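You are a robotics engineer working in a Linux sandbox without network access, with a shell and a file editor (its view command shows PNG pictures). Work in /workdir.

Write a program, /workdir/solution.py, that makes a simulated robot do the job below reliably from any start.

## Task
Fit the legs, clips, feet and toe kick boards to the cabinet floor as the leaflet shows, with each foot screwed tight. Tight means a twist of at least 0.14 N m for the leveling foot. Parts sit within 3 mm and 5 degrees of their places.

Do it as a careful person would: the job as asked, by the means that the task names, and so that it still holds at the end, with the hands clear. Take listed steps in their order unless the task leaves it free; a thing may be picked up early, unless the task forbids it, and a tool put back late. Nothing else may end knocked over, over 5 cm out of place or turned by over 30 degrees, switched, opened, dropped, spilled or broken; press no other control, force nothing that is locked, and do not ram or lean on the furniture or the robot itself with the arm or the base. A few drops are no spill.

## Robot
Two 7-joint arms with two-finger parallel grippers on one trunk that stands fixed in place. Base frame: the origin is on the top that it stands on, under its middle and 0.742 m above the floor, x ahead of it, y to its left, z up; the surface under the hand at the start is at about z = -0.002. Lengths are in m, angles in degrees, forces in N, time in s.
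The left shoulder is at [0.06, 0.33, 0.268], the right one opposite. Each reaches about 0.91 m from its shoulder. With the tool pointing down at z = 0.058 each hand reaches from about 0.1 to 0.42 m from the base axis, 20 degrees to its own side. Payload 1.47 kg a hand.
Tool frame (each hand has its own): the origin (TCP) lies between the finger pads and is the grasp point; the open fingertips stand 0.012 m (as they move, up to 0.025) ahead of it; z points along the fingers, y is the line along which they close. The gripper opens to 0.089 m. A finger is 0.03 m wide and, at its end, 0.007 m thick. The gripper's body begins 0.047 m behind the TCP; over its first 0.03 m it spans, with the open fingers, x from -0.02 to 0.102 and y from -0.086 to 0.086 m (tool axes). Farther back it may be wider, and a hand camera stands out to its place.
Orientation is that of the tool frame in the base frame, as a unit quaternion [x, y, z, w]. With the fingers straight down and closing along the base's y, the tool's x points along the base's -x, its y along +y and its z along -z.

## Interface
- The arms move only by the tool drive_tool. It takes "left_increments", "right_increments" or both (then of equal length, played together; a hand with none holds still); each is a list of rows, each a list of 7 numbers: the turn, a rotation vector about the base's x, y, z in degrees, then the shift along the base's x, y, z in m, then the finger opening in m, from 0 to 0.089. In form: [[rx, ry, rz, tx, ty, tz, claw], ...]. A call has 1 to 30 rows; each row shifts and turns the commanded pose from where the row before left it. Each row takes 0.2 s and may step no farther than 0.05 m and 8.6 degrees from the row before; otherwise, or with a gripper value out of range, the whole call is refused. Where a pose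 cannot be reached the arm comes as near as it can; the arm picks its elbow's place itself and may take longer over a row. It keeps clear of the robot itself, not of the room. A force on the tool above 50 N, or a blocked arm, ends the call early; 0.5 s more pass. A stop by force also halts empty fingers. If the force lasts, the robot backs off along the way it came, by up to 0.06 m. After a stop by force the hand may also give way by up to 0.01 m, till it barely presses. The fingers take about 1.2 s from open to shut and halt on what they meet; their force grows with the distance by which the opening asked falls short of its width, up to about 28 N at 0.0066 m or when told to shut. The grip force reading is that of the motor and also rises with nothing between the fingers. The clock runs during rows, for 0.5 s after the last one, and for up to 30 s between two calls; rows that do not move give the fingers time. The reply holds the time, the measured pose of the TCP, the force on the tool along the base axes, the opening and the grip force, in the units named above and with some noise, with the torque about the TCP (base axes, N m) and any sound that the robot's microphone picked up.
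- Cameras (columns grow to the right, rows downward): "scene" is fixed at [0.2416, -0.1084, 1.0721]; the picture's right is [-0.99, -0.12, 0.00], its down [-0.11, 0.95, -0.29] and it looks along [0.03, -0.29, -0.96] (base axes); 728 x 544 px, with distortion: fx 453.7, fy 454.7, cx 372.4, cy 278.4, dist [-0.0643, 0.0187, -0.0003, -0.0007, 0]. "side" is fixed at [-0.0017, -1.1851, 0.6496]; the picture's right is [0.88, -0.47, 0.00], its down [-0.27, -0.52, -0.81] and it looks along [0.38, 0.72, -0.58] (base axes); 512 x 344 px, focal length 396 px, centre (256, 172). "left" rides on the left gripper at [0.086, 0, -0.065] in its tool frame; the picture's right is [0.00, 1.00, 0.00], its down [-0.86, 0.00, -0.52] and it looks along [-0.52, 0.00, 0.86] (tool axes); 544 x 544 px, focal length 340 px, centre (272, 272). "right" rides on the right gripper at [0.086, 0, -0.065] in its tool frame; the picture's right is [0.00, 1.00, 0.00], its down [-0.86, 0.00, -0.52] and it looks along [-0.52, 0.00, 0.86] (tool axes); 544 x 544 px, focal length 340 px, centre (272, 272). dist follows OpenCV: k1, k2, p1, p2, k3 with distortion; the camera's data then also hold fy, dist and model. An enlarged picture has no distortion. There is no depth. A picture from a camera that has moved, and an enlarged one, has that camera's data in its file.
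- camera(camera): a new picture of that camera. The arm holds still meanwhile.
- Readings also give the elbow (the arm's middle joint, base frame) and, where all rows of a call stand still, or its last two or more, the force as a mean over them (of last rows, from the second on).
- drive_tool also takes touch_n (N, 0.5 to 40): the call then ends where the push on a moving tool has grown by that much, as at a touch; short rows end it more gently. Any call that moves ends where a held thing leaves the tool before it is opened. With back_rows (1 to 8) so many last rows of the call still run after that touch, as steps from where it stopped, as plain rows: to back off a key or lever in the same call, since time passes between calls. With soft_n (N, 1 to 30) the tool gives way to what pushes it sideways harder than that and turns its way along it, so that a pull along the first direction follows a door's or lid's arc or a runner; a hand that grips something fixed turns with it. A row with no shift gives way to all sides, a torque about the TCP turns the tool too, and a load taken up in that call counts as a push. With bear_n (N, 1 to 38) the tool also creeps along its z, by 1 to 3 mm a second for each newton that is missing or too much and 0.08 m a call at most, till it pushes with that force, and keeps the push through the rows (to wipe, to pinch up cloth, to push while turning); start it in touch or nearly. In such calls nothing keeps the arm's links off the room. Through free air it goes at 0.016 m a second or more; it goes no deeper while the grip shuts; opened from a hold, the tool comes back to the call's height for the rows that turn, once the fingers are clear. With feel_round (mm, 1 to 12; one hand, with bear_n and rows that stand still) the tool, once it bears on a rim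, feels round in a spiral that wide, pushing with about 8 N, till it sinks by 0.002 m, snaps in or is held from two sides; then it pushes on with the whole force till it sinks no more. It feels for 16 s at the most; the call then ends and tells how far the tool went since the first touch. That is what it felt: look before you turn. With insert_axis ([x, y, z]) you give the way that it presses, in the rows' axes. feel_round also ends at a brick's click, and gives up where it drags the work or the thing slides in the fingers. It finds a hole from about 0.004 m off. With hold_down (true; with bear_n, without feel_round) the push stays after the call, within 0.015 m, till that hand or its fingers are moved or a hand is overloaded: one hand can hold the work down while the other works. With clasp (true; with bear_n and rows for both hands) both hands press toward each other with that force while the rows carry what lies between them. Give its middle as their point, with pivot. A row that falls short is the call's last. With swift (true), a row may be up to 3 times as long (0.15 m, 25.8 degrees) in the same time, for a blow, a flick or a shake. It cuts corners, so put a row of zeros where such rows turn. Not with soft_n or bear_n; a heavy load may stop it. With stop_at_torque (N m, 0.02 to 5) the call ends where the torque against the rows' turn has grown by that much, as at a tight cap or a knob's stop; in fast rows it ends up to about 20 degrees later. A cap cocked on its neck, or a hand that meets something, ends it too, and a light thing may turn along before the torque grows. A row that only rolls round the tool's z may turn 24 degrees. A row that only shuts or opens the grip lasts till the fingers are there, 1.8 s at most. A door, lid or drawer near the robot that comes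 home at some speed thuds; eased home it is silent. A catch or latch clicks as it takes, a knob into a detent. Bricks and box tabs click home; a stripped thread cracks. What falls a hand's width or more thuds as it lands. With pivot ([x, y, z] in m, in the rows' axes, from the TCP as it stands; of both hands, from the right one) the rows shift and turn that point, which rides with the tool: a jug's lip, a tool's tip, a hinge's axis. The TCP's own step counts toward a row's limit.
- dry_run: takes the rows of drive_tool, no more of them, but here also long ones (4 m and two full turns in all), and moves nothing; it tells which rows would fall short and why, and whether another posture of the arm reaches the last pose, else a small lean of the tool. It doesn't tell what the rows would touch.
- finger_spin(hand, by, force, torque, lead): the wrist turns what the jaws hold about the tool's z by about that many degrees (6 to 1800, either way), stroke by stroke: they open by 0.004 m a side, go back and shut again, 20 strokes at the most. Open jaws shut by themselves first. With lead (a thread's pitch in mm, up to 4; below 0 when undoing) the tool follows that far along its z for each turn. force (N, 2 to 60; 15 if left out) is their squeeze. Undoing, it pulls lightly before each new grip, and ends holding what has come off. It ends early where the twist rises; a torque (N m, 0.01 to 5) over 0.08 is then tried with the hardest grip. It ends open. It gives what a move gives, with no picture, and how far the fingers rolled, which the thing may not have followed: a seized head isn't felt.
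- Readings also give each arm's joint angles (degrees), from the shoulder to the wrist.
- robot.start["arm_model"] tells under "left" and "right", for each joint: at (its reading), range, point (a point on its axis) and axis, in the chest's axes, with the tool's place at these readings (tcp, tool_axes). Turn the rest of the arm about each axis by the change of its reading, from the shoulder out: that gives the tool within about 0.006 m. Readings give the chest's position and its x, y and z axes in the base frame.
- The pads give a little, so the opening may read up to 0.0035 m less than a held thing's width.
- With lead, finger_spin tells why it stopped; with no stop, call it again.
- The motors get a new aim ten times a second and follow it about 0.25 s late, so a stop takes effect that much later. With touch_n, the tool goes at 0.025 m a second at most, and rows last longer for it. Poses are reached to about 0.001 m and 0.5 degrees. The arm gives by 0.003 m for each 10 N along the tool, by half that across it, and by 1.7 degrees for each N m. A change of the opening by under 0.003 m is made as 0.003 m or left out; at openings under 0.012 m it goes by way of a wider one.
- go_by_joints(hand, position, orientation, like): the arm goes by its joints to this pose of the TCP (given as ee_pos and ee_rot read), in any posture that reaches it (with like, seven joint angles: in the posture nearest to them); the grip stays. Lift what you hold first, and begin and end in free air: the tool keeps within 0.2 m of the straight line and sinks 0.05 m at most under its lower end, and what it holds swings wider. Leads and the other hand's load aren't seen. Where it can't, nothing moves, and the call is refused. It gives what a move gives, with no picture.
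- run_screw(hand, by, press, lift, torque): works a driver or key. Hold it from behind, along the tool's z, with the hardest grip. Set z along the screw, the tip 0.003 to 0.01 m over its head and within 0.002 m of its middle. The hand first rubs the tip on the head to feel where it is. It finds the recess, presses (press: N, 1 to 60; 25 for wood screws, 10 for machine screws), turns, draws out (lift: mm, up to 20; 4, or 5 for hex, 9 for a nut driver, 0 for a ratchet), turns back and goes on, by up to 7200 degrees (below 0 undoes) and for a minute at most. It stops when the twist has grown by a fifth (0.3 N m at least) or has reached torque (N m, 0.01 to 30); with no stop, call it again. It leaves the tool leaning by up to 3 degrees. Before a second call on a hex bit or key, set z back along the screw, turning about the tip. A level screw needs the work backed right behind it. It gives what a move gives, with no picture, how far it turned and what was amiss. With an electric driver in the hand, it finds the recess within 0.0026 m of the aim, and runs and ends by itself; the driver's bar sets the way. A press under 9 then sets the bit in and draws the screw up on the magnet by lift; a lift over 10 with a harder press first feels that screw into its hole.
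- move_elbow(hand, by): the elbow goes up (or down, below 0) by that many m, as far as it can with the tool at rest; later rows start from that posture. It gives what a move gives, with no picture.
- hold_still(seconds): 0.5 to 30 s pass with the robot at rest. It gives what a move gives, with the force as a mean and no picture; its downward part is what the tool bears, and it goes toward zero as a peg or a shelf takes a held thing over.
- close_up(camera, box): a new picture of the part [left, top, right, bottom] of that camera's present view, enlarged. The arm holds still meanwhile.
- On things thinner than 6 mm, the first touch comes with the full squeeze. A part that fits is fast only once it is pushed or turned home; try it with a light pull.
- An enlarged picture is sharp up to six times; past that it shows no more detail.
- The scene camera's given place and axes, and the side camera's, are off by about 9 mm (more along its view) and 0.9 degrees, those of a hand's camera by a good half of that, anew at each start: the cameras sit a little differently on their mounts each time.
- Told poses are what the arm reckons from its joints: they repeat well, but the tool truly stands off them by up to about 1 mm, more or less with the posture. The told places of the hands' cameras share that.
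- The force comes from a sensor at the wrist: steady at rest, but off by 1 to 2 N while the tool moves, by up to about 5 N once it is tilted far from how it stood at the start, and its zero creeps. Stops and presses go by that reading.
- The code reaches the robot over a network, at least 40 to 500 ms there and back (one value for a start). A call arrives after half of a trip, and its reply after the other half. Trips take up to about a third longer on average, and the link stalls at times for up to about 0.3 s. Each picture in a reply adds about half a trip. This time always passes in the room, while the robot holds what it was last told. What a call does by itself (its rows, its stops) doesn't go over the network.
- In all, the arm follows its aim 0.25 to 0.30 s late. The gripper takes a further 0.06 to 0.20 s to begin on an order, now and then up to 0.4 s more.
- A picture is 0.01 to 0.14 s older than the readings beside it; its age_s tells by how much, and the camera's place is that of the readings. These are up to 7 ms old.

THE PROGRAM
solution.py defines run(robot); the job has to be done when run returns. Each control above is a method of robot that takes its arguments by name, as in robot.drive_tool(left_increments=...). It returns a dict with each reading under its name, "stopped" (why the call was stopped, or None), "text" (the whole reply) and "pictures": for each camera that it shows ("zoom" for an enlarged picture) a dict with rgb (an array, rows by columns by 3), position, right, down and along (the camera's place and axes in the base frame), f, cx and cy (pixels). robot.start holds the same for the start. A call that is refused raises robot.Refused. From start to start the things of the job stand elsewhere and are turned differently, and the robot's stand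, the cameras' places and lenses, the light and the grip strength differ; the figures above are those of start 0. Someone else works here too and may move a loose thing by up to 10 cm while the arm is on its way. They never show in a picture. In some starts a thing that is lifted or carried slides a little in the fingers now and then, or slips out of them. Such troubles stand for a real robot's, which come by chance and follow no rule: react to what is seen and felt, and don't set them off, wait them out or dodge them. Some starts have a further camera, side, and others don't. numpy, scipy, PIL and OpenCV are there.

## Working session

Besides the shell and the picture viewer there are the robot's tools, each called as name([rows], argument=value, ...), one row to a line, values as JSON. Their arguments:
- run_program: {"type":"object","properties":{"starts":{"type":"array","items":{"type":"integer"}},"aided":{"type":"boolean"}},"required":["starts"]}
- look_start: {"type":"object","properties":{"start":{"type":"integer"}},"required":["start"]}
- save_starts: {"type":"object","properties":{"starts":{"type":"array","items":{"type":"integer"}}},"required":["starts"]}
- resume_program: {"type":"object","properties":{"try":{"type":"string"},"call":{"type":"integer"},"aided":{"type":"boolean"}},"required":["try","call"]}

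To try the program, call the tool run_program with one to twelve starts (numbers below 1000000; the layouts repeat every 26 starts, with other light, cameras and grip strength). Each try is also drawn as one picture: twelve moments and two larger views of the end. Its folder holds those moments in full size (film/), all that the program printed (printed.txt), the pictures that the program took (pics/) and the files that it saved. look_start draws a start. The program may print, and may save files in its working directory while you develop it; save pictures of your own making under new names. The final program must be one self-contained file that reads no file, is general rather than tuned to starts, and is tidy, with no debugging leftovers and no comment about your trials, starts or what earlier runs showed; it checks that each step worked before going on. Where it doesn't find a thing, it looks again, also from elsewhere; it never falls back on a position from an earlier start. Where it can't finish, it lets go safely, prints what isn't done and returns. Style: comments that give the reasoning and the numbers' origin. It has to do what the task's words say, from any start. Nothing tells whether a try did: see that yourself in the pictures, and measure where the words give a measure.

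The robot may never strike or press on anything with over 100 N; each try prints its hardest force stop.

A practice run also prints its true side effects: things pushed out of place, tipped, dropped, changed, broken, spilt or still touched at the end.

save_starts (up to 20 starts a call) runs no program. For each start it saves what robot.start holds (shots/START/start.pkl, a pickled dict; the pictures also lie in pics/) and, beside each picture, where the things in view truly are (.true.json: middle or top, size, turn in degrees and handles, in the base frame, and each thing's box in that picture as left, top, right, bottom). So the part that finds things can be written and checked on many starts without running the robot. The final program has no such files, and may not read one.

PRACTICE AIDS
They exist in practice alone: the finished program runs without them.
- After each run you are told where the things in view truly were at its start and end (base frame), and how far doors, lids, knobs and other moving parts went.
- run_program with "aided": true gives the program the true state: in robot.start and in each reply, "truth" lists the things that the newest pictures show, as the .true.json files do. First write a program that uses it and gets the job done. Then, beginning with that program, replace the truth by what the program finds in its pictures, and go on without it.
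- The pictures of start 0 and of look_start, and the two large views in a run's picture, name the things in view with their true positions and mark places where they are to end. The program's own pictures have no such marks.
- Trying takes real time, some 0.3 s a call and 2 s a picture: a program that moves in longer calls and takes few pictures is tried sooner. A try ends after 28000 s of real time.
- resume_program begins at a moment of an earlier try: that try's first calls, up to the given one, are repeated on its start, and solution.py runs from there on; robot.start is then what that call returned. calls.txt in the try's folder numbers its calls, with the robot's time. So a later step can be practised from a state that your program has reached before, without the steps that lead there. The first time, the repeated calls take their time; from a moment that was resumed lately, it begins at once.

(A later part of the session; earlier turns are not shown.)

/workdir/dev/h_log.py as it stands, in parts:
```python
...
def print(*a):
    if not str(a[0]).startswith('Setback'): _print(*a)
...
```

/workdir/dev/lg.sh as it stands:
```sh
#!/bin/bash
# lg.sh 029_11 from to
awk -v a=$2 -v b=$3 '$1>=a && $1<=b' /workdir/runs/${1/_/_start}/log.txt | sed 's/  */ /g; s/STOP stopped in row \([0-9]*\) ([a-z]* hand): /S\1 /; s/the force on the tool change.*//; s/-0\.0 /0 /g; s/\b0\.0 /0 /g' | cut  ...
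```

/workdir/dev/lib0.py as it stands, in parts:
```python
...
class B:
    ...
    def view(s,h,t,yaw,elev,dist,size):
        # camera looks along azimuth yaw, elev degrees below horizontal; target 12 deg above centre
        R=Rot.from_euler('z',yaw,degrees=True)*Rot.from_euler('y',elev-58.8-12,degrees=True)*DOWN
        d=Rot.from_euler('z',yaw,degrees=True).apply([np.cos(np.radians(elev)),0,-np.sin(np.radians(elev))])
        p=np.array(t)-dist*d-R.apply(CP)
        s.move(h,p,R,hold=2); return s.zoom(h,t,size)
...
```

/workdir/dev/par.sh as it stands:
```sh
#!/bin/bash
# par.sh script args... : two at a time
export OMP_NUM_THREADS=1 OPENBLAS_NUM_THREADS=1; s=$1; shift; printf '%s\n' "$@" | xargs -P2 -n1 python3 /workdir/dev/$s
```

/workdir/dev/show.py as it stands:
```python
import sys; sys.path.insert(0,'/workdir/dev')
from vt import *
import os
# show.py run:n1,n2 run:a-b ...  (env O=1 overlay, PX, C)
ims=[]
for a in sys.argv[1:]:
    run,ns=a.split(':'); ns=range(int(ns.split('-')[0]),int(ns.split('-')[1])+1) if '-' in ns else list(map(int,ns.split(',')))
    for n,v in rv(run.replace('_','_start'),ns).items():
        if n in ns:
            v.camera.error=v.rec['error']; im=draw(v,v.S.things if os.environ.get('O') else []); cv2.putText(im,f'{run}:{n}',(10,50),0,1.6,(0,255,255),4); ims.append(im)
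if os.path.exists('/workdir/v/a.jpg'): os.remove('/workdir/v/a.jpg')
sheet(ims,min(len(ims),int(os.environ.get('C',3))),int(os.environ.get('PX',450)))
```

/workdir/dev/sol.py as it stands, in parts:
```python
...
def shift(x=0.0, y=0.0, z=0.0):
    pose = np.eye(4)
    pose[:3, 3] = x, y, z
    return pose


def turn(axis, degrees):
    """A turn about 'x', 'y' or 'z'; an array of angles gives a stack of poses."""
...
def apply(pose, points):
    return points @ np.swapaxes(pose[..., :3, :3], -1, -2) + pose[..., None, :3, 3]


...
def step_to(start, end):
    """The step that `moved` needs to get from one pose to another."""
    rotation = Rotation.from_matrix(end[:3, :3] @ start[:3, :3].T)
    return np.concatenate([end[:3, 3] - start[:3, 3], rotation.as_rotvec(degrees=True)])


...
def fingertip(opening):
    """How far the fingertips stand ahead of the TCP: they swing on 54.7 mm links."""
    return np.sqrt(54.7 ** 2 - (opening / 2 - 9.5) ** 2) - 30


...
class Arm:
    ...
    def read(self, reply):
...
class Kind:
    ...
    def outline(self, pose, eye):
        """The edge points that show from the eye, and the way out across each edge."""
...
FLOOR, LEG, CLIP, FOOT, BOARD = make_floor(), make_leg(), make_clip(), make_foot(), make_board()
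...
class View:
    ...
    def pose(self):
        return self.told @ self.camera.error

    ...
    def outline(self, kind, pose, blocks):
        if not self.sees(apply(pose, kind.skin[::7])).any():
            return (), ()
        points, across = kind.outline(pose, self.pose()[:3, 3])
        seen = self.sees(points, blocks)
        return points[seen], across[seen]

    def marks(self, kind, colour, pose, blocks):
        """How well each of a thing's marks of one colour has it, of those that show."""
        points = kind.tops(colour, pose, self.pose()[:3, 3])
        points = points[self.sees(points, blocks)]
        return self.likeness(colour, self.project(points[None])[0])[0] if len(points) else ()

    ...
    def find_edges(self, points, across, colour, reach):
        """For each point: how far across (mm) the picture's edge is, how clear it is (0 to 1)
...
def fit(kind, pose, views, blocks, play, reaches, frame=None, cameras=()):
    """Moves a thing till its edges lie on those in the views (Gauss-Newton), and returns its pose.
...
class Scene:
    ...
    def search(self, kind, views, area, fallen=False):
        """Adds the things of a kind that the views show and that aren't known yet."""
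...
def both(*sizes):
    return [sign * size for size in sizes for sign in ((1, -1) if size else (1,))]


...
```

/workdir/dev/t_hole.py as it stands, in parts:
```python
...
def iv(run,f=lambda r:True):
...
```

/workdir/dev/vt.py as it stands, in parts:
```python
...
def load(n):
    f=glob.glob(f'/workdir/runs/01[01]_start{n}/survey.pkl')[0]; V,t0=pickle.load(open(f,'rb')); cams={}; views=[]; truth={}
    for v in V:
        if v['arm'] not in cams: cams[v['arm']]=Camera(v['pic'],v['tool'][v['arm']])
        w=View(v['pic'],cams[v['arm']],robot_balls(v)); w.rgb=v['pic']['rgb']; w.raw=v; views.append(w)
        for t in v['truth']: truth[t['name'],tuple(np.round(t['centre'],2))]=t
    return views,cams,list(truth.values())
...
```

View /workdir/v/a.jpg

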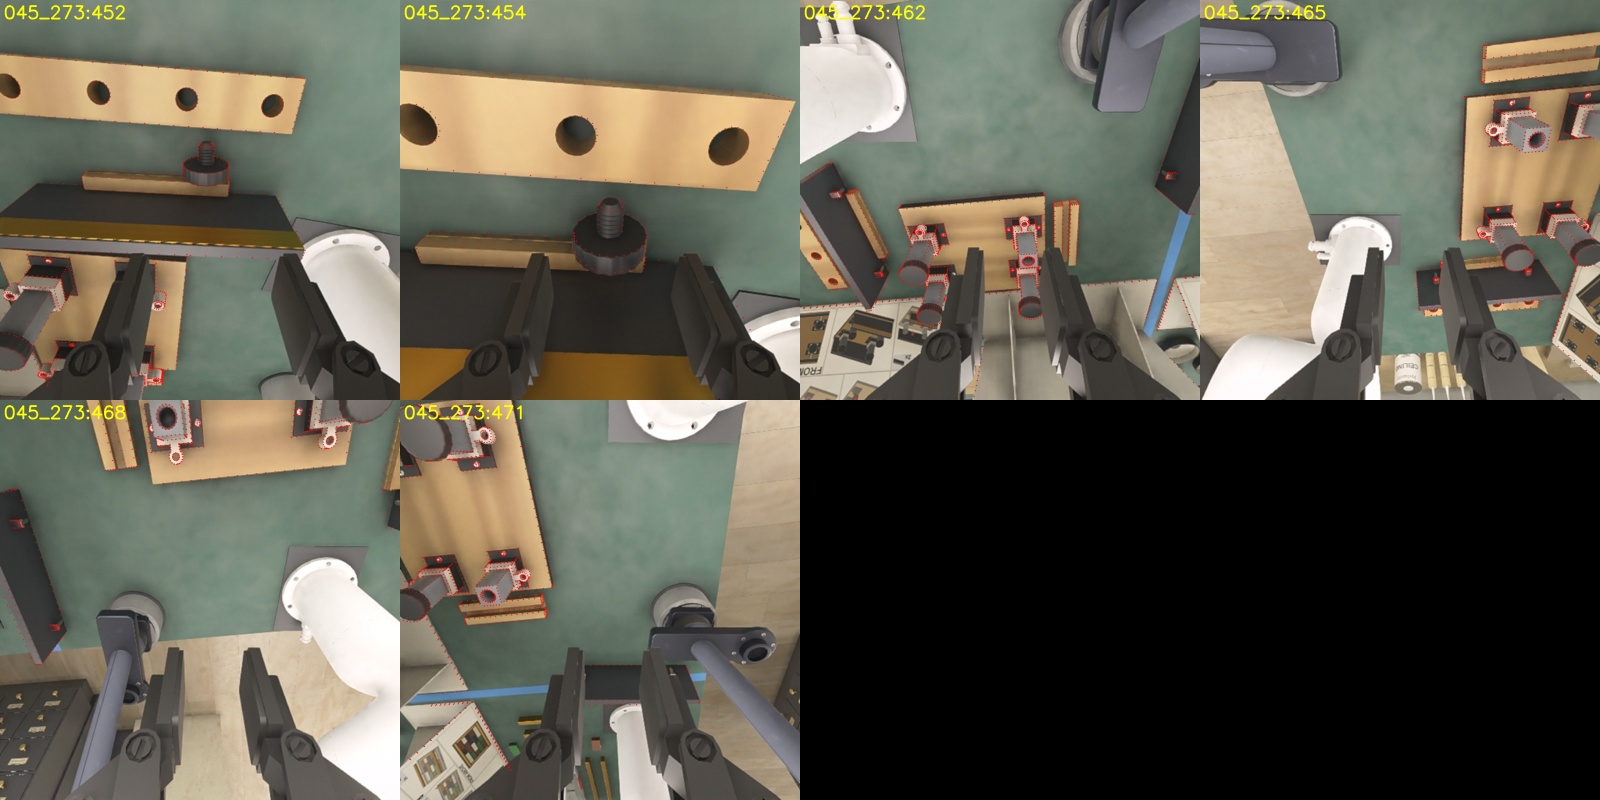

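```bash
cd /workdir && cat > dev/t_use.py <<'E'
import sys,re,collections,glob
kind=sys.argv[1]; use=collections.defaultdict(list); sl=[]
for f in sorted(glob.glob('/workdir/runs/0*/log.txt')):
    r=f.split('/')[3]
    if int(r[:3])<38 or int(r[:3]) in (39,40,42): continue
    L=open(f).read().split('\n')
    for i,l in enumerate(L):
        m=re.search(r'== (fit_part|move_aside) \w+ %s\[.*? t(\d+)\.\d\] g(\d+)'%kind,l)
        if m:
            seg=[]
            for x in L[i+1:i+40]:
                if '==' in x: break
                seg.append(x)
                if 'SETBACK' in x and 'go_by' not in x: break
            bad=seg and 'SETBACK' in seg[-1] and ('slipped' in seg[-1] or 'shut to' in seg[-1])
            s=[float(re.search(r'slid ([\d.]+)',x)[1]) for x in seg if ' slid ' in x and 'hold m' in x]
            use[int(m[3]),int(m[2])].append('X' if bad else 's' if s and max(s)>4 else '.')
            if s and max(s)>4: sl.append((r[:3]+r[9:],l.split()[0],[x.split('hold')[1] for x in seg if 'hold m' in x][s.index(max(s))]))
            if bad: print(r,l.split()[0],'g',m[3],'t',m[2],[re.search(r' w([\d.]+)',x)[1] for x in seg if re.search(r' w([\d.]+)',x)][-3:],re.sub(' +',' ',seg[-2])[:75])
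for k in sorted(use): print(k,len(use[k]),''.join(use[k]).replace('.',''))
for x in sl: print(*x)
E
python3 dev/t_use.py foot; python3 dev/t_use.py clip;  python3 dev/t_use.py leg; python3 dev/t_use.py board
```

```text
038_start212 353 g 4 t 0 ['44.0', '44.0', '16.7']  362 775.2 r go [189.5 -488.0 255.9|-27.2 t29.8] F -1.2 0.0 1.4 T-0.05 w16.
041_start217 628 g 0 t 51 ['59.5', '43.7', '32.9']  639 1248.1 r d8(0.0 0.0 0.0 140.0) [387.9 -350.7 166.0|-90.2 t50.5] F 0.3 
044_start229 617 g 4 t 51 ['59.7', '43.5', '2.7']  625 1201.4 r d8(0.0 0.0 0.0 140.0) [365.0 -779.4 144.3|-179.9 t21.2] F -0.
044_start266 411 g 0 t 0 ['59.8', '43.6', '24.1']  419 817.6 r d8(0.0 0.0 0.0 140.0) [158.1 -716.2 165.7|11.8 t0.3] F -0.3 0.
045_start273 449 g 23 t 90 ['43.7', '43.2', '12.4']  458 887.6 r go [143.5 -126.6 176.9|172.8 t37.9] F 0.2 -0.8 -0.6 T0.08 w12.
(0, 0) 145 ssssXsss
(0, 6) 2 
(0, 8) 1 
(0, 51) 12 X
(1, 0) 10 ss
(1, 51) 5 
(2, 0) 10 
(2, 51) 3 
(4, 0) 9 X
(4, 51) 5 sX
(4, 90) 1 
(5, 51) 2 
(5, 90) 1 
(6, 51) 5 s
(6, 90) 1 
(8, 51) 2 
(10, 90) 2 
(17, 90) 2 
(18, 51) 2 
(23, 90) 2 X
(31, 51) 1 s
(37, 90) 4 
(40, 0) 2 
038212 503  m0.64 slid 5.0 step -1.3 -0.0 0.0 -9.0 true-est 3.8 -0.1 -0.2 tilt 2
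038218 492  m0.62 slid 5.4 step 2.3 0.1 4.8 0.3 true-est -1.6 -0.4 -2.7 tilt 0
038230 273  m0.57 slid 5.0 step 0.0 -0.3 4.4 1.8 true-est 0.5 0.7 -0.3 tilt 1
041214 284  m0.57 slid 6.0 step 0.0 0.1 5.0 3.0 true-est -0.5 0.3 -1.2 tilt 1
043112 460  m0.47 slid 7.6 step 3.8 0.1 -4.8 5.7 true-est 4.8 0.9 -4.9 tilt 1
043227 509  m0.67 slid 4.3 step 0.5 -0.3 4.1 0.5 true-est -0.2 -1.3 -1.0 tilt 0
043229 627  m0.51 slid 6.3 step -2.5 0.2 4.8 -3.1 true-est 0.3 0.2 -1.0 tilt 4
043233 392  m0.63 slid 5.0 step 1.1 -0.1 4.2 1.8 true-est 0.2 -1.2 -1.6 tilt 0
044266 432  m0.58 slid 5.6 step 2.4 0.2 4.8 0.8 
045272 316  m0.53 slid 4.4 step 1.6 -0.2 -2.7 4.2 
045274 510  m0.54 slid 6.3 step -0.1 -0.0 1.8 -12.0 
045278 317  m0.60 slid 4.4 step 2.4 0.1 3.3 1.1 
043_start229 198 g 3 t 0 ['39.9', '39.9', '5.6']  208 390.3 r go [249.5 -731.3 167.0|61.4 t10.0] F 1.0 -0.1 0.1 T0.03 w5.6 S
044_start260 258 g 0 t 0 ['55.9', '40.0', '19.7']  267 564.7 r d8(0.0 0.0 0.0 140.0) [458.0 -676.5 149.0|-125.2 t0.2] F 0.2 0
044_start263 95 g 114 t 0 ['31.7', '13.3', '0.0']  104 188.4 r d8(0.0 0.0 0.0 140.0) [212.0 -298.4 54.6|-175.6 t34.7] F -1.0 
044_start263 118 g 114 t 0 ['32.0', '32.0', '0.0']  127 238.5 r d1(0.0 0.0 0.0 0.0) [210.0 -298.3 33.2|-176.1 t34.8] F 0.6 -0.
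044_start263 142 g 114 t 0 ['32.0', '32.0', '0.0']  151 279.5 r d1(0.0 0.0 0.0 0.0) [204.9 -299.9 33.5|-176.3 t35.1] F -0.1 -0
044_start263 166 g 119 t 0 ['15.6', '15.6', '0.0']  178 328.8 r go [327.7 -150.4 199.4|94.9 t10.8] F -0.4 0.2 0.6 T0.00 w0.0 S
045_start270 251 g 66 t 0 ['76.8', '60.8', '47.1']  260 580.0 r d8(0.0 0.0 0.0 140.0) [159.2 -546.8 154.4|-88.9 t0.2] F 0.2 -0
045_start274 246 g 10 t 0 ['40.0', '40.0', '0.0']  257 533.4 r go [184.8 -502.0 175.5|-63.1 t15.5] F 0.3 0.2 -0.5 T0.01 w0.0 
045_start278 246 g 0 t 0 ['56.0', '40.0', '20.3']  255 491.2 r d8(0.0 0.0 0.0 140.0) [335.2 -383.1 95.4|-85.2 t0.5] F -0.5 0.
(0, 0) 154 ssXsXs
(1, 0) 13 
(2, 0) 16 
(3, 0) 16 Xs
(4, 0) 1 
(7, 0) 1 
(8, 0) 2 
(10, 0) 4 X
(11, 0) 3 
(15, 0) 1 
(23, 0) 1 s
(24, 0) 7 
(25, 0) 4 
(29, 0) 1 
(66, 0) 6 X
(70, 0) 2 
(72, 0) 2 
(74, 0) 3 
(112, 0) 1 
(114, 0) 3 XXX
(119, 0) 2 X
038212 240  m0.77 slid 5.3 step 0.6 -0.0 2.8 -4.5 true-est 0.8 -0.4 -1.2 tilt 4
038216 220  m0.70 slid 4.9 step 0.5 -0.1 2.7 -4.1 true-est 0.2 -0.3 -1.3 tilt 4
043229 245  m0.78 slid 8.3 step -0.4 0.4 4.3 7.3 true-est 0.5 -1.2 -1.4 tilt 7
044264 242  m0.70 slid 4.7 step -0.3 -0.1 2.5 -4.0 
044267 265  m0.72 slid 5.9 step 1.1 -0.8 2.0 6.4 
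045278 269  m0.79 slid 10.3 step 0.1 0.0 5.5 -9.0 
041_start215 142 g 0 t 0 ['46.1', '29.9', '0.0']  150 338.8 l d8(0.0 0.0 0.0 140.0) [338.0 247.6 143.1|41.9 t0.3] F -0.1 0.2
041_start217 214 g 2 t 0 ['46.0', '30.0', '0.0']  222 406.0 l d8(0.0 0.0 0.0 140.0) [202.2 350.3 150.8|-0.7 t20.0] F -0.7 0.
044_start260 131 g 0 t 0 ['30.0', '30.0', '0.0']  140 278.4 r go [365.7 -97.4 228.4|89.7 t0.7] F 1.0 -1.5 0.4 T-0.01 w0.0 ST
044_start261 99 g 0 t 0 ['45.6', '30.0', '0.0']  109 236.6 r d8(0.0 0.0 0.0 140.0) [290.9 103.5 212.1|6.5 t0.4] F 0.2 0.2 0
044_start261 165 g 0 t 0 ['30.0', '30.0', '0.0']  174 377.0 r go [277.8 15.5 201.4|103.5 t0.2] F -0.4 0.8 -0.1 T-0.01 w0.0 S
044_start261 257 g 11 t 90 ['46.0', '30.0', '0.0']  266 582.8 r d8(0.0 0.0 0.0 140.0) [311.5 129.8 179.0|-36.0 t0.7] F -0.3 0.
044_start266 163 g 0 t 0 ['29.9', '29.9', '0.0']  172 316.3 r go [179.0 -42.8 206.5|179.8 t0.1] F -0.4 0.2 -0.1 T-0.01 w0.0 
044_start268 136 g 1 t 0 ['30.0', '30.0', '0.0']  147 279.2 r go [105.6 -171.0 213.3|-26.1 t11.9] F 0.1 0.5 0.3 T-0.01 w0.0 
045_start278 88 g 0 t 0 ['46.4', '30.1', '0.0']  101 182.8 l d8(0.0 0.0 0.0 140.0) [413.8 275.0 139.7|95.6 t0.4] F 0.2 0.1 
(0, 0) 154 XXXXsssXX
(1, 0) 35 X
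(2, 0) 14 X
(3, 0) 1 
(7, 0) 9 
(8, 90) 6 s
(11, 90) 3 X
(12, 90) 1 
(13, 90) 1 
(71, 0) 2 
044260 189  m0.55 slid 5.3 step 4.1 0.2 2.4 1.3 
044264 97  m0.67 slid 30.1 step 0.8 -0.3 26.8 8.6 
044264 152  m0.64 slid 29.5 step 0.2 -0.0 28.2 4.1 
044266 102  m0.62 slid 6.4 step -0.1 0.1 4.9 -3.6 
038_start218 561 g 0 t 0 ['28.5', '11.8', '0.0']  570 1174.5 r d8(0.0 0.0 0.0 140.0) [307.4 -414.6 167.8|-11.6 t0.2] F 0.3 -
041_start209 569 g 0 t 0 ['27.7', '12.0', '0.0']  578 1162.9 r d8(0.0 0.0 0.0 140.0) [374.3 -499.3 165.6|14.1 t0.5] F 1.2 -0
041_start217 807 g 0 t 0 ['27.6', '12.0', '0.0']  819 1618.9 l d8(0.0 0.0 0.0 140.0) [340.6 265.0 162.2|178.9 t0.5] F -0.6 1
043_start227 574 g 22 t 0 ['28.5', '12.0', '0.0']  583 1170.6 r d8(0.0 0.0 0.0 140.0) [69.4 -459.7 216.7|169.4 t29.7] F -0.4 
043_start229 722 g 0 t 0 ['28.4', '12.1', '0.0']  730 1387.0 r d8(0.0 0.0 0.0 140.0) [240.3 52.6 190.7|31.4 t0.4] F -0.5 0.8
044_start266 663 g 0 t 0 ['27.7', '11.9', '0.0']  671 1318.8 r d8(0.0 0.0 0.0 140.0) [380.3 -562.2 166.1|-2.4 t0.1] F -0.3 0
044_start268 644 g 0 t 0 ['27.6', '12.0', '0.0']  652 1371.0 r d8(0.0 0.0 0.0 140.0) [358.3 -424.4 164.6|13.6 t0.5] F -0.4 0
(0, 0) 94 sXsXXsXsXsXsss
(0, 12) 1 
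(1, 0) 2 
(2, 0) 5 
(6, 0) 2 
(8, 0) 1 
(10, 0) 2 s
(16, 0) 2 ss
(22, 0) 2 Xs
038216 542  m0.61 slid 6.2 step 0.7 -0.1 4.6 -0.6 true-est -0.2 0.7 -3.2 tilt 0
038221 579  m0.62 slid 5.9 step -0.2 0.2 4.2 -0.7 true-est -0.3 0.1 0.0 tilt 0
038224 593  m0.49 slid 21.5 step 12.2 -0.5 3.8 4.6 true-est 14.6 -12.9 4.0 tilt 0
041219 580  m0.67 slid 6.0 step -0.2 0.5 3.8 -0.9 true-est 0.5 0.2 -2.7 tilt 0
043224 555  m0.40 slid 23.1 step -8.8 0.1 -1.3 -7.5 true-est 0.9 9.0 -1.4 tilt 0
043227 622  m0.66 slid 10.6 step -5.2 0.0 9.1 -0.1 true-est -0.9 -0.1 4.1 tilt 2
043233 557  m0.64 slid 13.1 step 1.1 -0.1 12.4 0.3 true-est -0.8 0.6 1.0 tilt 0
044266 684  m0.58 slid 7.2 step -0.5 0.1 4.7 -1.0 
045275 636  m0.35 slid 59.5 step 5.1 -0.2 -11.8 19.7 
045275 792  m0.62 slid 5.0 step 0.5 0.8 -1.3 -1.5 
045276 546  m0.47 slid 4.6 step 0.4 -0.3 0.7 1.6 
045278 632  m0.50 slid 4.3 step -1.7 0.4 1.6 0.9 
```

```bash
cd /workdir && dev/lg.sh 045_275 636 830 | grep "hold\|==\|SETB\|confirm [bc][oa]" | cut -c1-130 | grep -v "True m0.[5-9]"; O=1 PX=400 C=4 python3 dev/show.py 045_275:$(grep "hold m\|not clear" runs/045_start275/log.txt | awk '$1>636{printf "%s,",$1}' | sed 's/,$//')
```

```text
636 == fit_part right board[234.8 -496.6 -1.6|173.4 t0.8] g0 [0 101.3 18.0|180.0 t0.0]
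648 hold m0.35 slid 59.5 step 5.1 -0.2 -11.8 19.7 
651 hold m0.32 slid 0.2 step 0 0.2 0 0 
651 confirm cabinet floor False m0.00 step 0 0 0 0 0 0 
651 !! SETBACK a cabinet floor is not where it was
651 == set_down right [290.0 -825.7 -1.9|0 t0.0]
668 == fit_part right board[290.0 -825.7 -1.9|0 t0.0] g0 [0 101.3 18.0|180.0 t0.0]
672 confirm board True m0.33 step 1.4 0.1 0 0 0 -0.2 
674 confirm board True m0.32 step -0.1 -0.3 0 0 0 0 
680 !! SETBACK it is not clear how the board lies in the fingers
680 == set_down right [290.0 -825.7 -1.9|0 t0.0]
698 == fit_part right board[290.0 -825.7 -1.9|0 t0.0] g1 [0 101.3 18.0|180.0 t0.0]
701 confirm board False m0.24 step 0 0 0 0 0 0 
701 !! SETBACK a board is not where it was
713 == fit_part right board[281.4 -825.3 -1.9|0 t0.0] g1 [0 101.3 18.0|180.0 t0.0]
725 hold m0.60 slid 0.2 step 0.2 -0.1 0 0 
727 hold m0.61 slid 0.1 step 0.1 0 0 0 
727 == set_in right [294.7 -448.0 16.1|-8.6 t0.0]
734 confirm board True m0.40 step -0.1 0.1 -1.2 0 0 -0.1 
734 == fit_part right board[250.4 -46.5 -1.9|84.0 t0.0] g0 [0 -101.3 18.0|0 t0.0]
745 !! SETBACK it is not clear how the board lies in the fingers
745 == set_down right [295.1 76.7 -1.9|135.0 t0.0]
763 confirm board True m0.47 step -0.3 -0.4 1.0 0 0 0.2 
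763 == fit_part right board[295.1 76.7 -1.9|135.0 t0.0] g0 [0 -101.3 18.0|0 t0.0]
774 !! SETBACK it is not clear how the board lies in the fingers
774 == set_down right [295.1 76.7 -1.9|135.0 t0.0]
792 confirm board True m0.47 step -0.2 0 -0.1 0 0 0 
792 == fit_part left board[295.1 76.7 -1.9|135.0 t0.0] g0 [0 -101.3 18.0|0 t0.0]
809 hold m0.62 slid 5.0 step 0.5 0.8 -1.3 -1.5 
812 hold m0.64 slid 0.2 step 0.1 0.2 0 0 
814 hold m0.58 slid 0.1 step 0.1 0 0 0 
814 == set_in left [324.2 -247.8 16.1|171.5 t0.0]
820 confirm board True m0.48 step 0 -0.2 0.3 0 0 -0.1 
```

View /workdir/v/a.jpg

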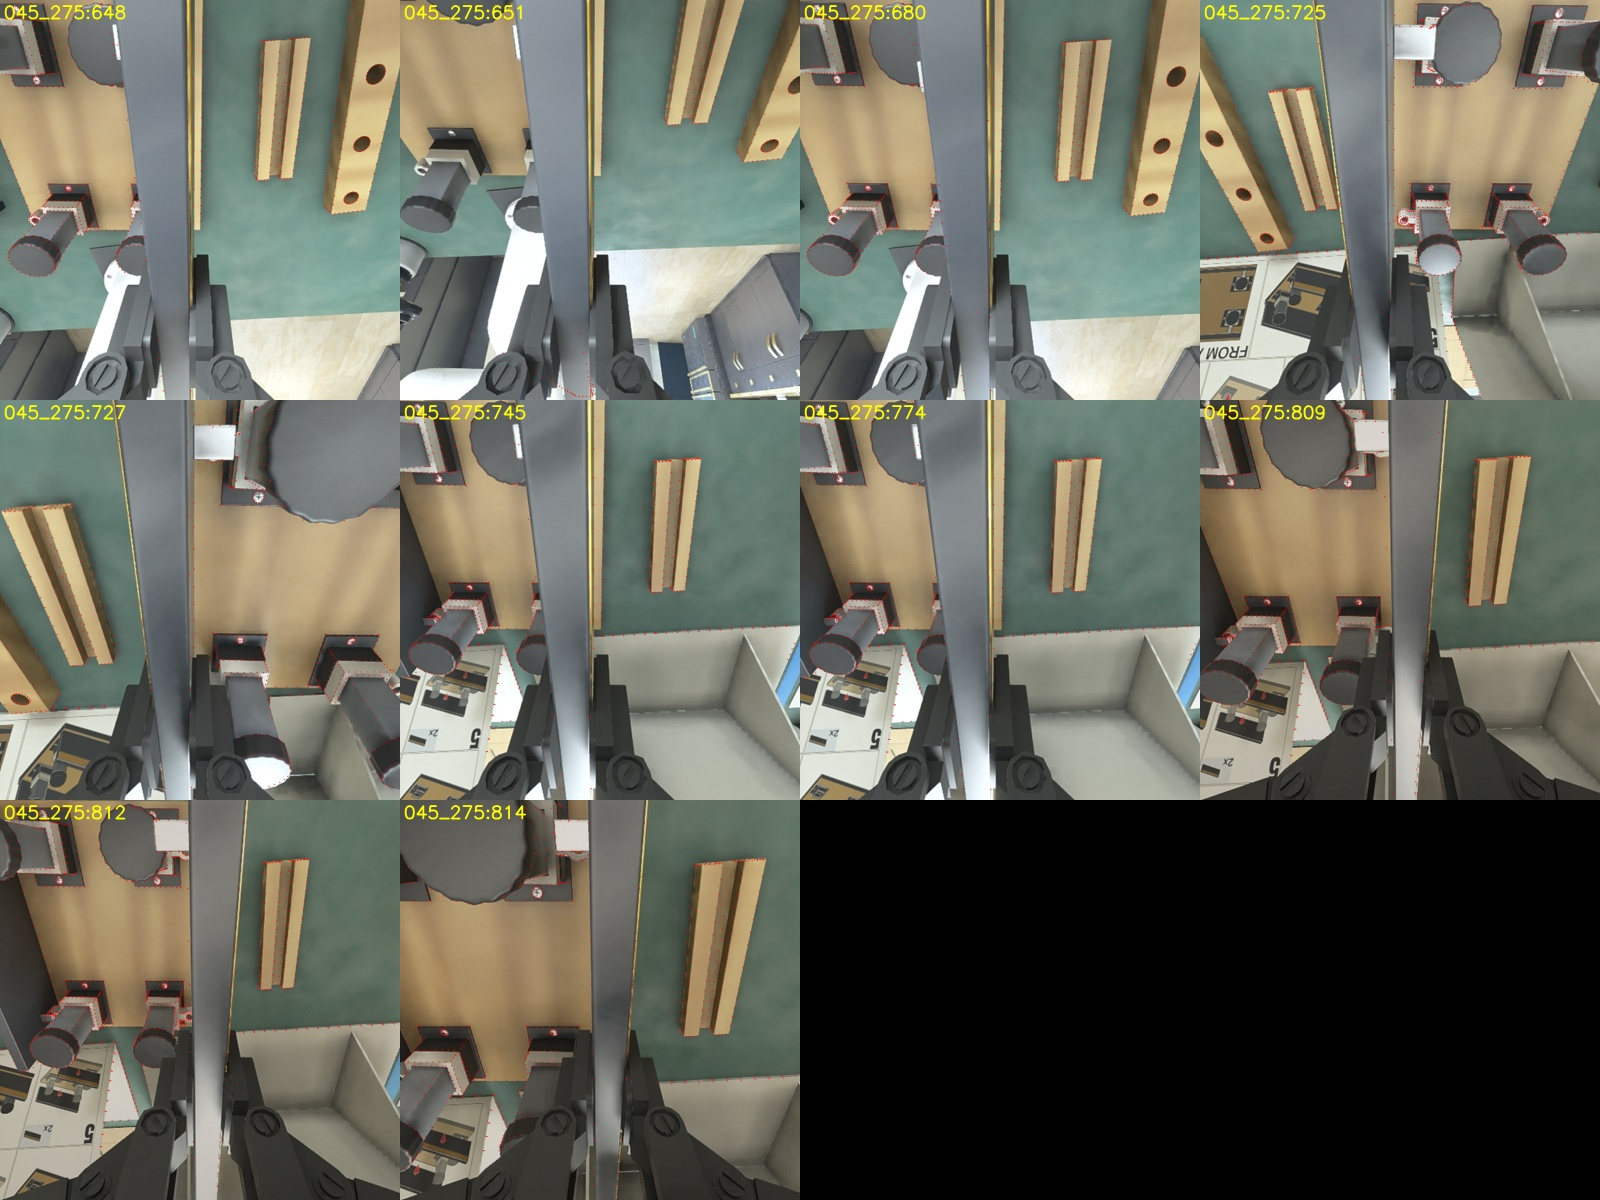

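```bash
cd /workdir && ls dev; cat dev/t_axes.py; sed -n 40,100p dev/h_log.py | cut -c1-260
```

```text
__pycache__
build.py
crop.py
ed.py
ev.sh
h_drop.py
h_log.py
h_open.py
h_rest.py
h_self.py
h_survey.py
h_x.py
kin.py
lg.sh
lib0.py
ls.sh
meas.py
mont.py
ov.py
par.sh
show.py
sol.py
t_axes.py
t_board.py
t_clip.py
t_close.py
t_dbg.py
t_fall.py
t_foot.py
t_hold.py
t_hole.py
t_hole2.py
t_leaf.py
t_mc.py
t_plan.py
t_raise.py
t_rum.py
t_search.py
t_self.py
t_shift.py
t_steel.py
t_stuck.py
t_trim.py
t_use.py
vt.py
import sys; sys.path.insert(0,'/workdir/dev')
from t_hole import *
import collections
def em(kind,pose,view,blocks,ax):
    slack=kind.grain*.25; found,wanted=np.zeros((2,2)),5*np.eye(2)
    p,a=view.outline(kind,pose,blocks)
    if len(p)<8: return 0
    miss,clear,pixel=view.find_edges(p,a,kind.colour,2*slack); hits=clear*np.exp(-.5*(miss/np.maximum(pixel,slack))**2); a=a@ax
    return np.sqrt(abs(det(a.T*hits@a))/det(wanted+a.T@a))
R=collections.defaultdict(list)
for run in sys.argv[1].split(','):
  for v in iv(run.replace('_','_start'),lambda r:r['held'] is not None):
    t=v.S.things[v.rec['held']]; T=v.rec['tool']@v.rec['hold']; k=t.kind; pads=v.rec['tool']@shift(z=12)
    T=fit(k,T,[v],(),(1,0.3,1,0.01,1,0.01),(3,2,1,1),pads); E=np.eye(3)[:,:2]; C=v.pose()[:3,:2]
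    R[k.name].append((em(k,T,v,(),E),em(k,T,v,(),C)))
    W=pads@turn('y',30)@shift(z=10)@inv(pads)@T; R[k.name+' wrong'].append((em(k,W,v,(),E),em(k,W,v,(),C)))
for k,x in sorted(R.items()): print(k,len(x),np.percentile(x,[0,5,50,100],axis=0).T.round(2).tolist())
    _log('  confirm',t.kind.name,r[1],'m%.2f'%match(t.kind,t.pose,views,s.blocks(t)),'step',_f(step_to(r[0],t.pose)),_true(t))
def _hold(s,r,arm,view):
    if r is None: return arm.grip.tool
    m=shift(*arm.held.kind.middle); T=arm.tool@inv(arm.grip.tool)
    _log('  hold m%.2f slid %.1f'%(edge_match(arm.held.kind,T,[view],()),r[1]),'step',_f(step_to(inv(r[0])@m,inv(arm.grip.tool)@m)[[0,1,2,4]]),_true(Thing(arm.held.kind,T)))
def _pic(s,r,arm,*a):
    if r is None: return
    v=r[1]; S=s.scene
    _ST['views'].append(dict(n=_ST['n'],arm=arm.name,pic={k:x for k,x in _ST['pic'].items() if k!='rgb'},png=cv2.imencode('.png',_ST['pic']['rgb'],[cv2.IMWRITE_PNG_COMPRESSION,1])[1],balls=np.float32(v.balls),tool=arm.tool,error=v.camera.error,table=S.table,tr
        things=[(t.kind.name,t.pose,t.seat is not None) for t in S.things],held=S.things.index(arm.held) if arm.held else None,hold=arm.grip and inv(arm.grip.tool),grip=arm.grip and tuple(arm.grip),home=[t.home for t in S.things]))
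_vi=View.__init__
def _vinit(s,p,*a): _ST['pic']=p; _vi(s,p,*a)
View.__init__=_vinit
def _survey(s,r):
    if r is None: return _log('== survey')
    _log('table %.2f'%s.scene.table,*[_f(step_to(np.eye(4),c.error),2)+';' for c in s.cameras.values()])
    for t in s.scene.things: _log('  ',t.kind.name,_p(t.pose))
_wrap(Scene,'confirm',_confirm); _wrap(Fitter,'check_hold',_hold); _wrap(Watcher,'picture',_pic); _wrap(Watcher,'survey',_survey)
def _plan(s,r,p):
    if r is None: _log('==',_ST['nm'],p.arm.name,p.thing.kind.name+_p(p.thing.pose),'g%d'%([i for i,q in enumerate(GRIPS[p.thing.kind]) if q is p.grip]+[-1])[0],'' if isinstance(p.goal,tuple) else _p(p.goal))
for _n in 'fit_part finish move_aside slide hand_over'.split():
    _wrap(Fitter,_n,lambda s,r,p,n=_n:(_ST.update(nm=n),_plan(s,r,p)))
for _n in 'set_in set_down'.split(): _wrap(Fitter,_n,None)
def _refresh(s,r,*a):
    if r is None: return list(s.things)
    _log('  refresh',len(a[0]),'views; gone',*[t.kind.name+_p(t.pose) for t in r[0] if t not in s.things],'new',*[t.kind.name+_p(t.pose)+'S'*(t.seat is not None) for t in s.things if t not in r[0]])
_wrap(Scene,'refresh',_refresh)
_si=Setback.__init__
def _sinit(s,m): _log('!! SETBACK',m); _si(s,m)
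Setback.__init__=_sinit
_ji=Job.__init__
def _jinit(s,r): _ST['J']=s; _ji(s,r)
Job.__init__=_jinit
_run=run
def run(robot):
    global _LOG
    _LOG=open('log.txt','w'); t=time.time(); c=time.process_time()
    try: _run(_Robot(robot))
    except Exception as e: _log(traceback.format_exc()); print('CRASH',repr(e)[:200])
    _log('end real %.0f cpu %.0f'%(time.time()-t,time.process_time()-c)); pickle.dump(_ST['views'],open('views.pkl','wb'))
```

```bash
cd /workdir && cat > dev/t_hold2.py <<'E'
import sys; sys.path.insert(0,'/workdir/dev')
from t_hole import *
def em(kind,pose,view):
    slack=kind.grain*.25; p,a=view.outline(kind,pose,())
    if len(p)<8: return np.zeros((2,2)),np.eye(2)
    miss,clear,pixel=view.find_edges(p,a,kind.colour,2*slack); hits=clear*np.exp(-.5*(miss/np.maximum(pixel,slack))**2); a=a@view.pose()[:3,:2]
    return a.T*hits@a,a.T@a
if __name__=='__main__':
  run=sys.argv[1]; L={int(l.split()[0]):(float(l.split('slid')[1].split()[0]) if 'hold m' in l else 0) for l in open(f'/workdir/runs/{run}/log.txt') if 'hold m' in l or 'not clear how' in l}
  R=[]; rng=np.random.default_rng(1)
  for v in iv(run,lambda r:r['n'] in L and r['held'] is not None):
    t=v.S.things[v.rec['held']]; T=v.rec['tool']@v.rec['hold']; k=t.kind; pads=v.rec['tool']@shift(z=fingertip(v.rec['grip'][1])-10)
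    cases=[(0,0)]
    if L[v.rec['n']]<.5 and (k is BOARD or rng.random()<.3): cases+=[(4,rng.normal(0,1 if k is BOARD else 4))]+[(rng.uniform(10,26),rng.normal(0,1 if k is BOARD else 5))]*(k in(LEG,BOARD))
    for up,sw in cases:
        before=shift(z=up)@pads@turn('y',sw)@inv(pads)@T
        d=lambda a,b:norm(apply(a,k.skin)-apply(b,k.skin),axis=1).max()
        poses=[fit(k,before,[v],(),(.2,.2,.05,.01,.01,.01),(2,1,1),pads)]+[fit(k,shift(z=-s)@pads@turn('y',w)@inv(pads)@before,[v],(),(3,.3,3,.01,5,.01),(8,6,4,2,1,1),pads) for s in(0,12,24,36) for w in both(0,15,30)]
        R.append(dict(run=run,n=v.rec['n'],kind=k.name,up=up,logged=L[v.rec['n']],F=np.array([em(k,p,v) for p in poses]),slid=np.array([d(p,before) for p in poses]),err=np.array([d(p,T) for p in poses]),col=np.array([np.mean(list(v.marks(k,k.colour,p,())) or [np.nan]) for p in poses]),step=np.array([step_to(inv(pads)@before@inv(before)@pads,inv(pads)@p@inv(before)@pads) for p in poses])))
  pickle.dump(R,open(f'/tmp/hold_{run}.pkl','wb'))
E
time timeout 570 dev/par.sh t_hold2.py $(ls runs | grep '^04[345]_start') 038_start224 038_start216 038_start212
```

```text
real	2m41.990s
user	5m3.509s
sys	0m4.167s
```

```bash
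cd /workdir && cat > /tmp/t.py <<'E'
import sys; sys.path.insert(0,'/workdir/dev')
from vt import *
import collections
R=[r for f in sorted(glob.glob('/tmp/hold_0*.pkl')) for r in pickle.load(open(f,'rb'))]
def M(r,d): return np.sqrt(abs(det(r['F'][:,0]))/det(r['F'][:,1]+d*np.eye(2)))
def old(r):
    m=M(r,5); s=m/np.minimum(1.05+.04*r['slid'],1.65); s[0]=m[0]; i=s.argmax(); return i if m[i]>.3 else -1
def mk(d2,cap=1.65,slope=.04,col=0):
  def new(r):
    m=M(r,5); disc=np.minimum(1.05+slope*r['slid'],cap); disc[0]=1
    if col: disc=disc/(1-col+col*np.nan_to_num(r['col'],nan=.5))
    i=(m/disc)[1:].argmax()+1
    m0=M(r,d2); i=i if m0[i]/disc[i]>m0[0]/disc[0] else 0; return i if m0[i]>.3 else -1
  return new
for name,f in [('old',old),('d0',mk(0)),('d.1',mk(.1)),('d0 cap1.4',mk(0,1.4)),('d0 col',mk(0,col=.5))]:
    print(name); C=collections.defaultdict(lambda:[0,0,0,0]); odd=[]
    for r in R:
        i=f(r); key=r['kind'],0 if not r['up'] else 4 if r['up']==4 else 18
        if r['logged']>3.5:
            if name!='old' and i!=old(r): odd.append('%s:%d %s was %.0f now %.0f'%(r['run'][:3]+r['run'][9:],r['n'],r['kind'],r['logged'],r['slid'][i] if i>=0 else -1))
            continue
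        C[key][3 if i<0 else 0 if r['err'][i]<3.5 else 1 if r['err'][i]<8 else 2]+=1
    print('  ',*[f'{k[0]}{k[1]}:{v}' for k,v in sorted(C.items())]); print('  ',odd)
E
python3 /tmp/t.py
```

```text
oldTraceback (most recent call last):
  File "/tmp/t.py", line 18, in <module>
    i=f(r); key=r['kind'],0 if not r['up'] else 4 if r['up']==4 else 18
  File "/tmp/t.py", line 7, in old
    m=M(r,5); s=m/np.minimum(1.05+.04*r['slid'],1.65); s[0]=m[0]; i=s.argmax(); return i if m[i]>.3 else -1
  File "/tmp/t.py", line 5, in M
    def M(r,d): return np.sqrt(abs(det(r['F'][:,0]))/det(r['F'][:,1]+d*np.eye(2)))
                                       ~^^^^^
TypeError: tuple indices must be integers or slices, not str
```

```bash
cd /workdir && sed -i "s/for r in pickle.load(open(f,'rb'))\]/for r in pickle.load(open(f,'rb')) if isinstance(r,dict)]/" /tmp/t.py && python3 /tmp/t.py
```

```text
old
   board0:[128, 0, 1, 2] board4:[17, 89, 13, 0] board18:[18, 24, 77, 0] clip0:[280, 0, 0, 0] clip4:[66, 0, 0, 0] foot0:[272, 0, 0, 0] foot4:[79, 20, 1, 1] leg0:[269, 0, 0, 0] leg4:[40, 5, 2, 0] leg18:[24, 1, 22, 0]
   []
d0
   board0:[131, 0, 0, 0] board4:[4, 103, 12, 0] board18:[18, 21, 79, 1] clip0:[280, 0, 0, 0] clip4:[66, 0, 0, 0] foot0:[272, 0, 0, 0] foot4:[79, 21, 1, 0] leg0:[269, 0, 0, 0] leg4:[41, 5, 1, 0] leg18:[24, 1, 22, 0]
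   ['038216:553 board was 6 now 0', '043224:567 board was 23 now 0', '044229:652 foot was 4 now 3', '045275:648 board was 60 now 0', '045275:809 board was 5 now 0', '045276:558 board was 5 now 0']
d.1
   board0:[131, 0, 0, 0] board4:[7, 100, 12, 0] board18:[18, 21, 80, 0] clip0:[280, 0, 0, 0] clip4:[66, 0, 0, 0] foot0:[272, 0, 0, 0] foot4:[79, 21, 1, 0] leg0:[269, 0, 0, 0] leg4:[41, 5, 1, 0] leg18:[24, 1, 22, 0]
   ['038216:553 board was 6 now 0', '043224:567 board was 23 now 0', '044229:652 foot was 4 now 3', '045275:648 board was 60 now 0', '045275:809 board was 5 now 0']
d0 cap1.4
   board0:[130, 0, 1, 0] board4:[5, 102, 12, 0] board18:[22, 25, 71, 1] clip0:[280, 0, 0, 0] clip4:[66, 0, 0, 0] foot0:[272, 0, 0, 0] foot4:[78, 21, 2, 0] leg0:[268, 0, 1, 0] leg4:[41, 4, 2, 0] leg18:[38, 1, 8, 0]
   ['038216:553 board was 6 now 0', '038224:604 board was 22 now 22', '043224:567 board was 23 now 0', '044229:652 foot was 4 now 3', '044260:202 leg was 5 now 10', '045275:648 board was 60 now 0', '045275:809 board was 5 now 0', '045276:558 board was 5 now 0']
d0 col
   board0:[130, 1, 0, 0] board4:[6, 101, 12, 0] board18:[21, 18, 79, 1] clip0:[280, 0, 0, 0] clip4:[66, 0, 0, 0] foot0:[272, 0, 0, 0] foot4:[79, 21, 1, 0] leg0:[268, 0, 1, 0] leg4:[40, 5, 2, 0] leg18:[18, 1, 28, 0]
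   ['038212:515 foot was 5 now 6', '038216:553 board was 6 now 0', '043224:567 board was 23 now 0', '044229:652 foot was 4 now 3', '044262:215 leg was 4 now 4', '044267:173 leg was 4 now 4', '045274:525 foot was 6 now 6', '045275:648 board was 60 now 0', '045276:558 board was 5 now 0', '045278:169 leg was 4 now 5']/tmp/t.py:5: RuntimeWarning: invalid value encountered in sqrt
  def M(r,d): return np.sqrt(abs(det(r['F'][:,0]))/det(r['F'][:,1]+d*np.eye(2)))
```

```bash
cd /workdir && cat >> /tmp/t.py <<'E'
print('----')
for cap in 1.5,1.4,1.3:
  f=mk(.01,cap); print(cap,sum(r['err'][f(r)]<3.5 for r in R if r['kind']=='leg' and r['up']>5))
  for r in R:
    i=f(r)
    if not r['up'] and r['slid'][i]>7: m=M(r,.01); print('  ',r['run'],r['n'],r['kind'],r['logged'],r['step'][i][[0,2,4]].round(),m[[0,i]])
f=mk(.01,1.4)
for lo,hi in (3,5),(5,30):
  B=[r for r in R if r['kind']=='board' and lo<r['up']<hi]
  print(len(B),'kept',sum(f(r)==0 for r in B),'x err',np.percentile([abs(r['step'][f(r)][0]) for r in B if f(r)>0],[25,50,75,90]),'best option err',np.percentile([r['err'].min() for r in B],[50,90]),'m kept',np.median([M(r,.01)[0] for r in B]),'m true',np.median([M(r,.01)[r['err'].argmin()] for r in B]),'m chosen',np.median([M(r,.01)[f(r)] for r in B]))
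E
python3 /tmp/t.py 2>&1 | sed -n '/----/,$p'
```

```text
----
1.5 30
   043_start112 471 foot 7.6 [ 2. -5.  6.] [0.36 0.59]
   043_start227 634 board 10.6 [-5.  9. -0.] [0.3  0.86]
   043_start229 259 clip 8.3 [-1.  3.  7.] [0.44 0.86]
   043_start233 568 board 13.1 [ 1. 12.  0.] [0.56 0.89]
   044_start264 113 leg 30.1 [-2. 27.  9.] [0.28 0.76]
   044_start264 166 leg 29.5 [-1. 28.  4.] [0.29 0.72]
   044_start266 699 board 7.2 [-0.  5. -1.] [0.62 0.87]
   045_start278 282 clip 10.3 [ 1.  4. -9.] [0.35 0.86]
1.4 38
   038_start224 604 board 21.5 [10.  2.  5.] [0.21 0.67]
   043_start112 471 foot 7.6 [ 2. -5.  6.] [0.36 0.59]
   043_start224 573 board 0.1 [-1.  4.  5.] [0.59 0.88]
   043_start227 634 board 10.6 [-5.  9. -0.] [0.3  0.86]
   043_start229 259 clip 8.3 [-1.  3.  7.] [0.44 0.86]
   043_start233 568 board 13.1 [ 1. 12.  0.] [0.56 0.89]
   044_start260 202 leg 5.3 [  5.   0. -11.] [0.33 0.73]
   044_start264 111 leg 0.1 [-2. 27.  9.] [0.53 0.75]
   044_start264 113 leg 30.1 [-2. 27.  9.] [0.28 0.76]
   044_start264 166 leg 29.5 [-1. 28.  4.] [0.29 0.72]
   044_start266 699 board 7.2 [-0.  5. -1.] [0.62 0.87]
   045_start278 282 clip 10.3 [ 1.  4. -9.] [0.35 0.86]
1.3 39
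   038_start224 604 board 21.5 [10.  2.  5.] [0.21 0.67]
   043_start112 471 foot 7.6 [ 2. -5.  6.] [0.36 0.59]
   043_start224 570 board 5.7 [-3.  8.  6.] [0.61 0.9 ]
   043_start224 573 board 0.1 [-1.  4.  5.] [0.59 0.88]
   043_start227 634 board 10.6 [-5.  9. -0.] [0.3  0.86]
   043_start229 259 clip 8.3 [-1.  3.  7.] [0.44 0.86]
   043_start233 568 board 13.1 [ 1. 12.  0.] [0.56 0.89]
   044_start260 202 leg 5.3 [  5.   0. -11.] [0.33 0.73]
   044_start264 111 leg 0.1 [-2. 27.  9.] [0.53 0.75]
   044_start264 113 leg 30.1 [-2. 27.  9.] [0.28 0.76]
   044_start264 164 leg 0.0 [-1. 28.  4.] [0.53 0.72]
   044_start264 166 leg 29.5 [-1. 28.  4.] [0.29 0.72]
   044_start266 699 board 7.2 [-0.  5. -1.] [0.62 0.87]
   045_start275 651 board 0.2 [ 11.  13. -19.] [0.43 0.84]
   045_start278 282 clip 10.3 [ 1.  4. -9.] [0.35 0.86]
   045_start278 650 board 4.3 [6. 2. 3.] [0.55 0.9 ]
119 kept 107 x err [0.41 1.23 1.61 1.83] best option err [2.26 5.08] m kept 0.7692886654546489 m true 0.8631427030042947 m chosen 0.7939536053870845
119 kept 21 x err [0.33 0.76 1.37 6.33] best option err [2.25 5.42] m kept 0.43508369610638087 m true 0.8779460996617076 m chosen 0.8588616812515346
```

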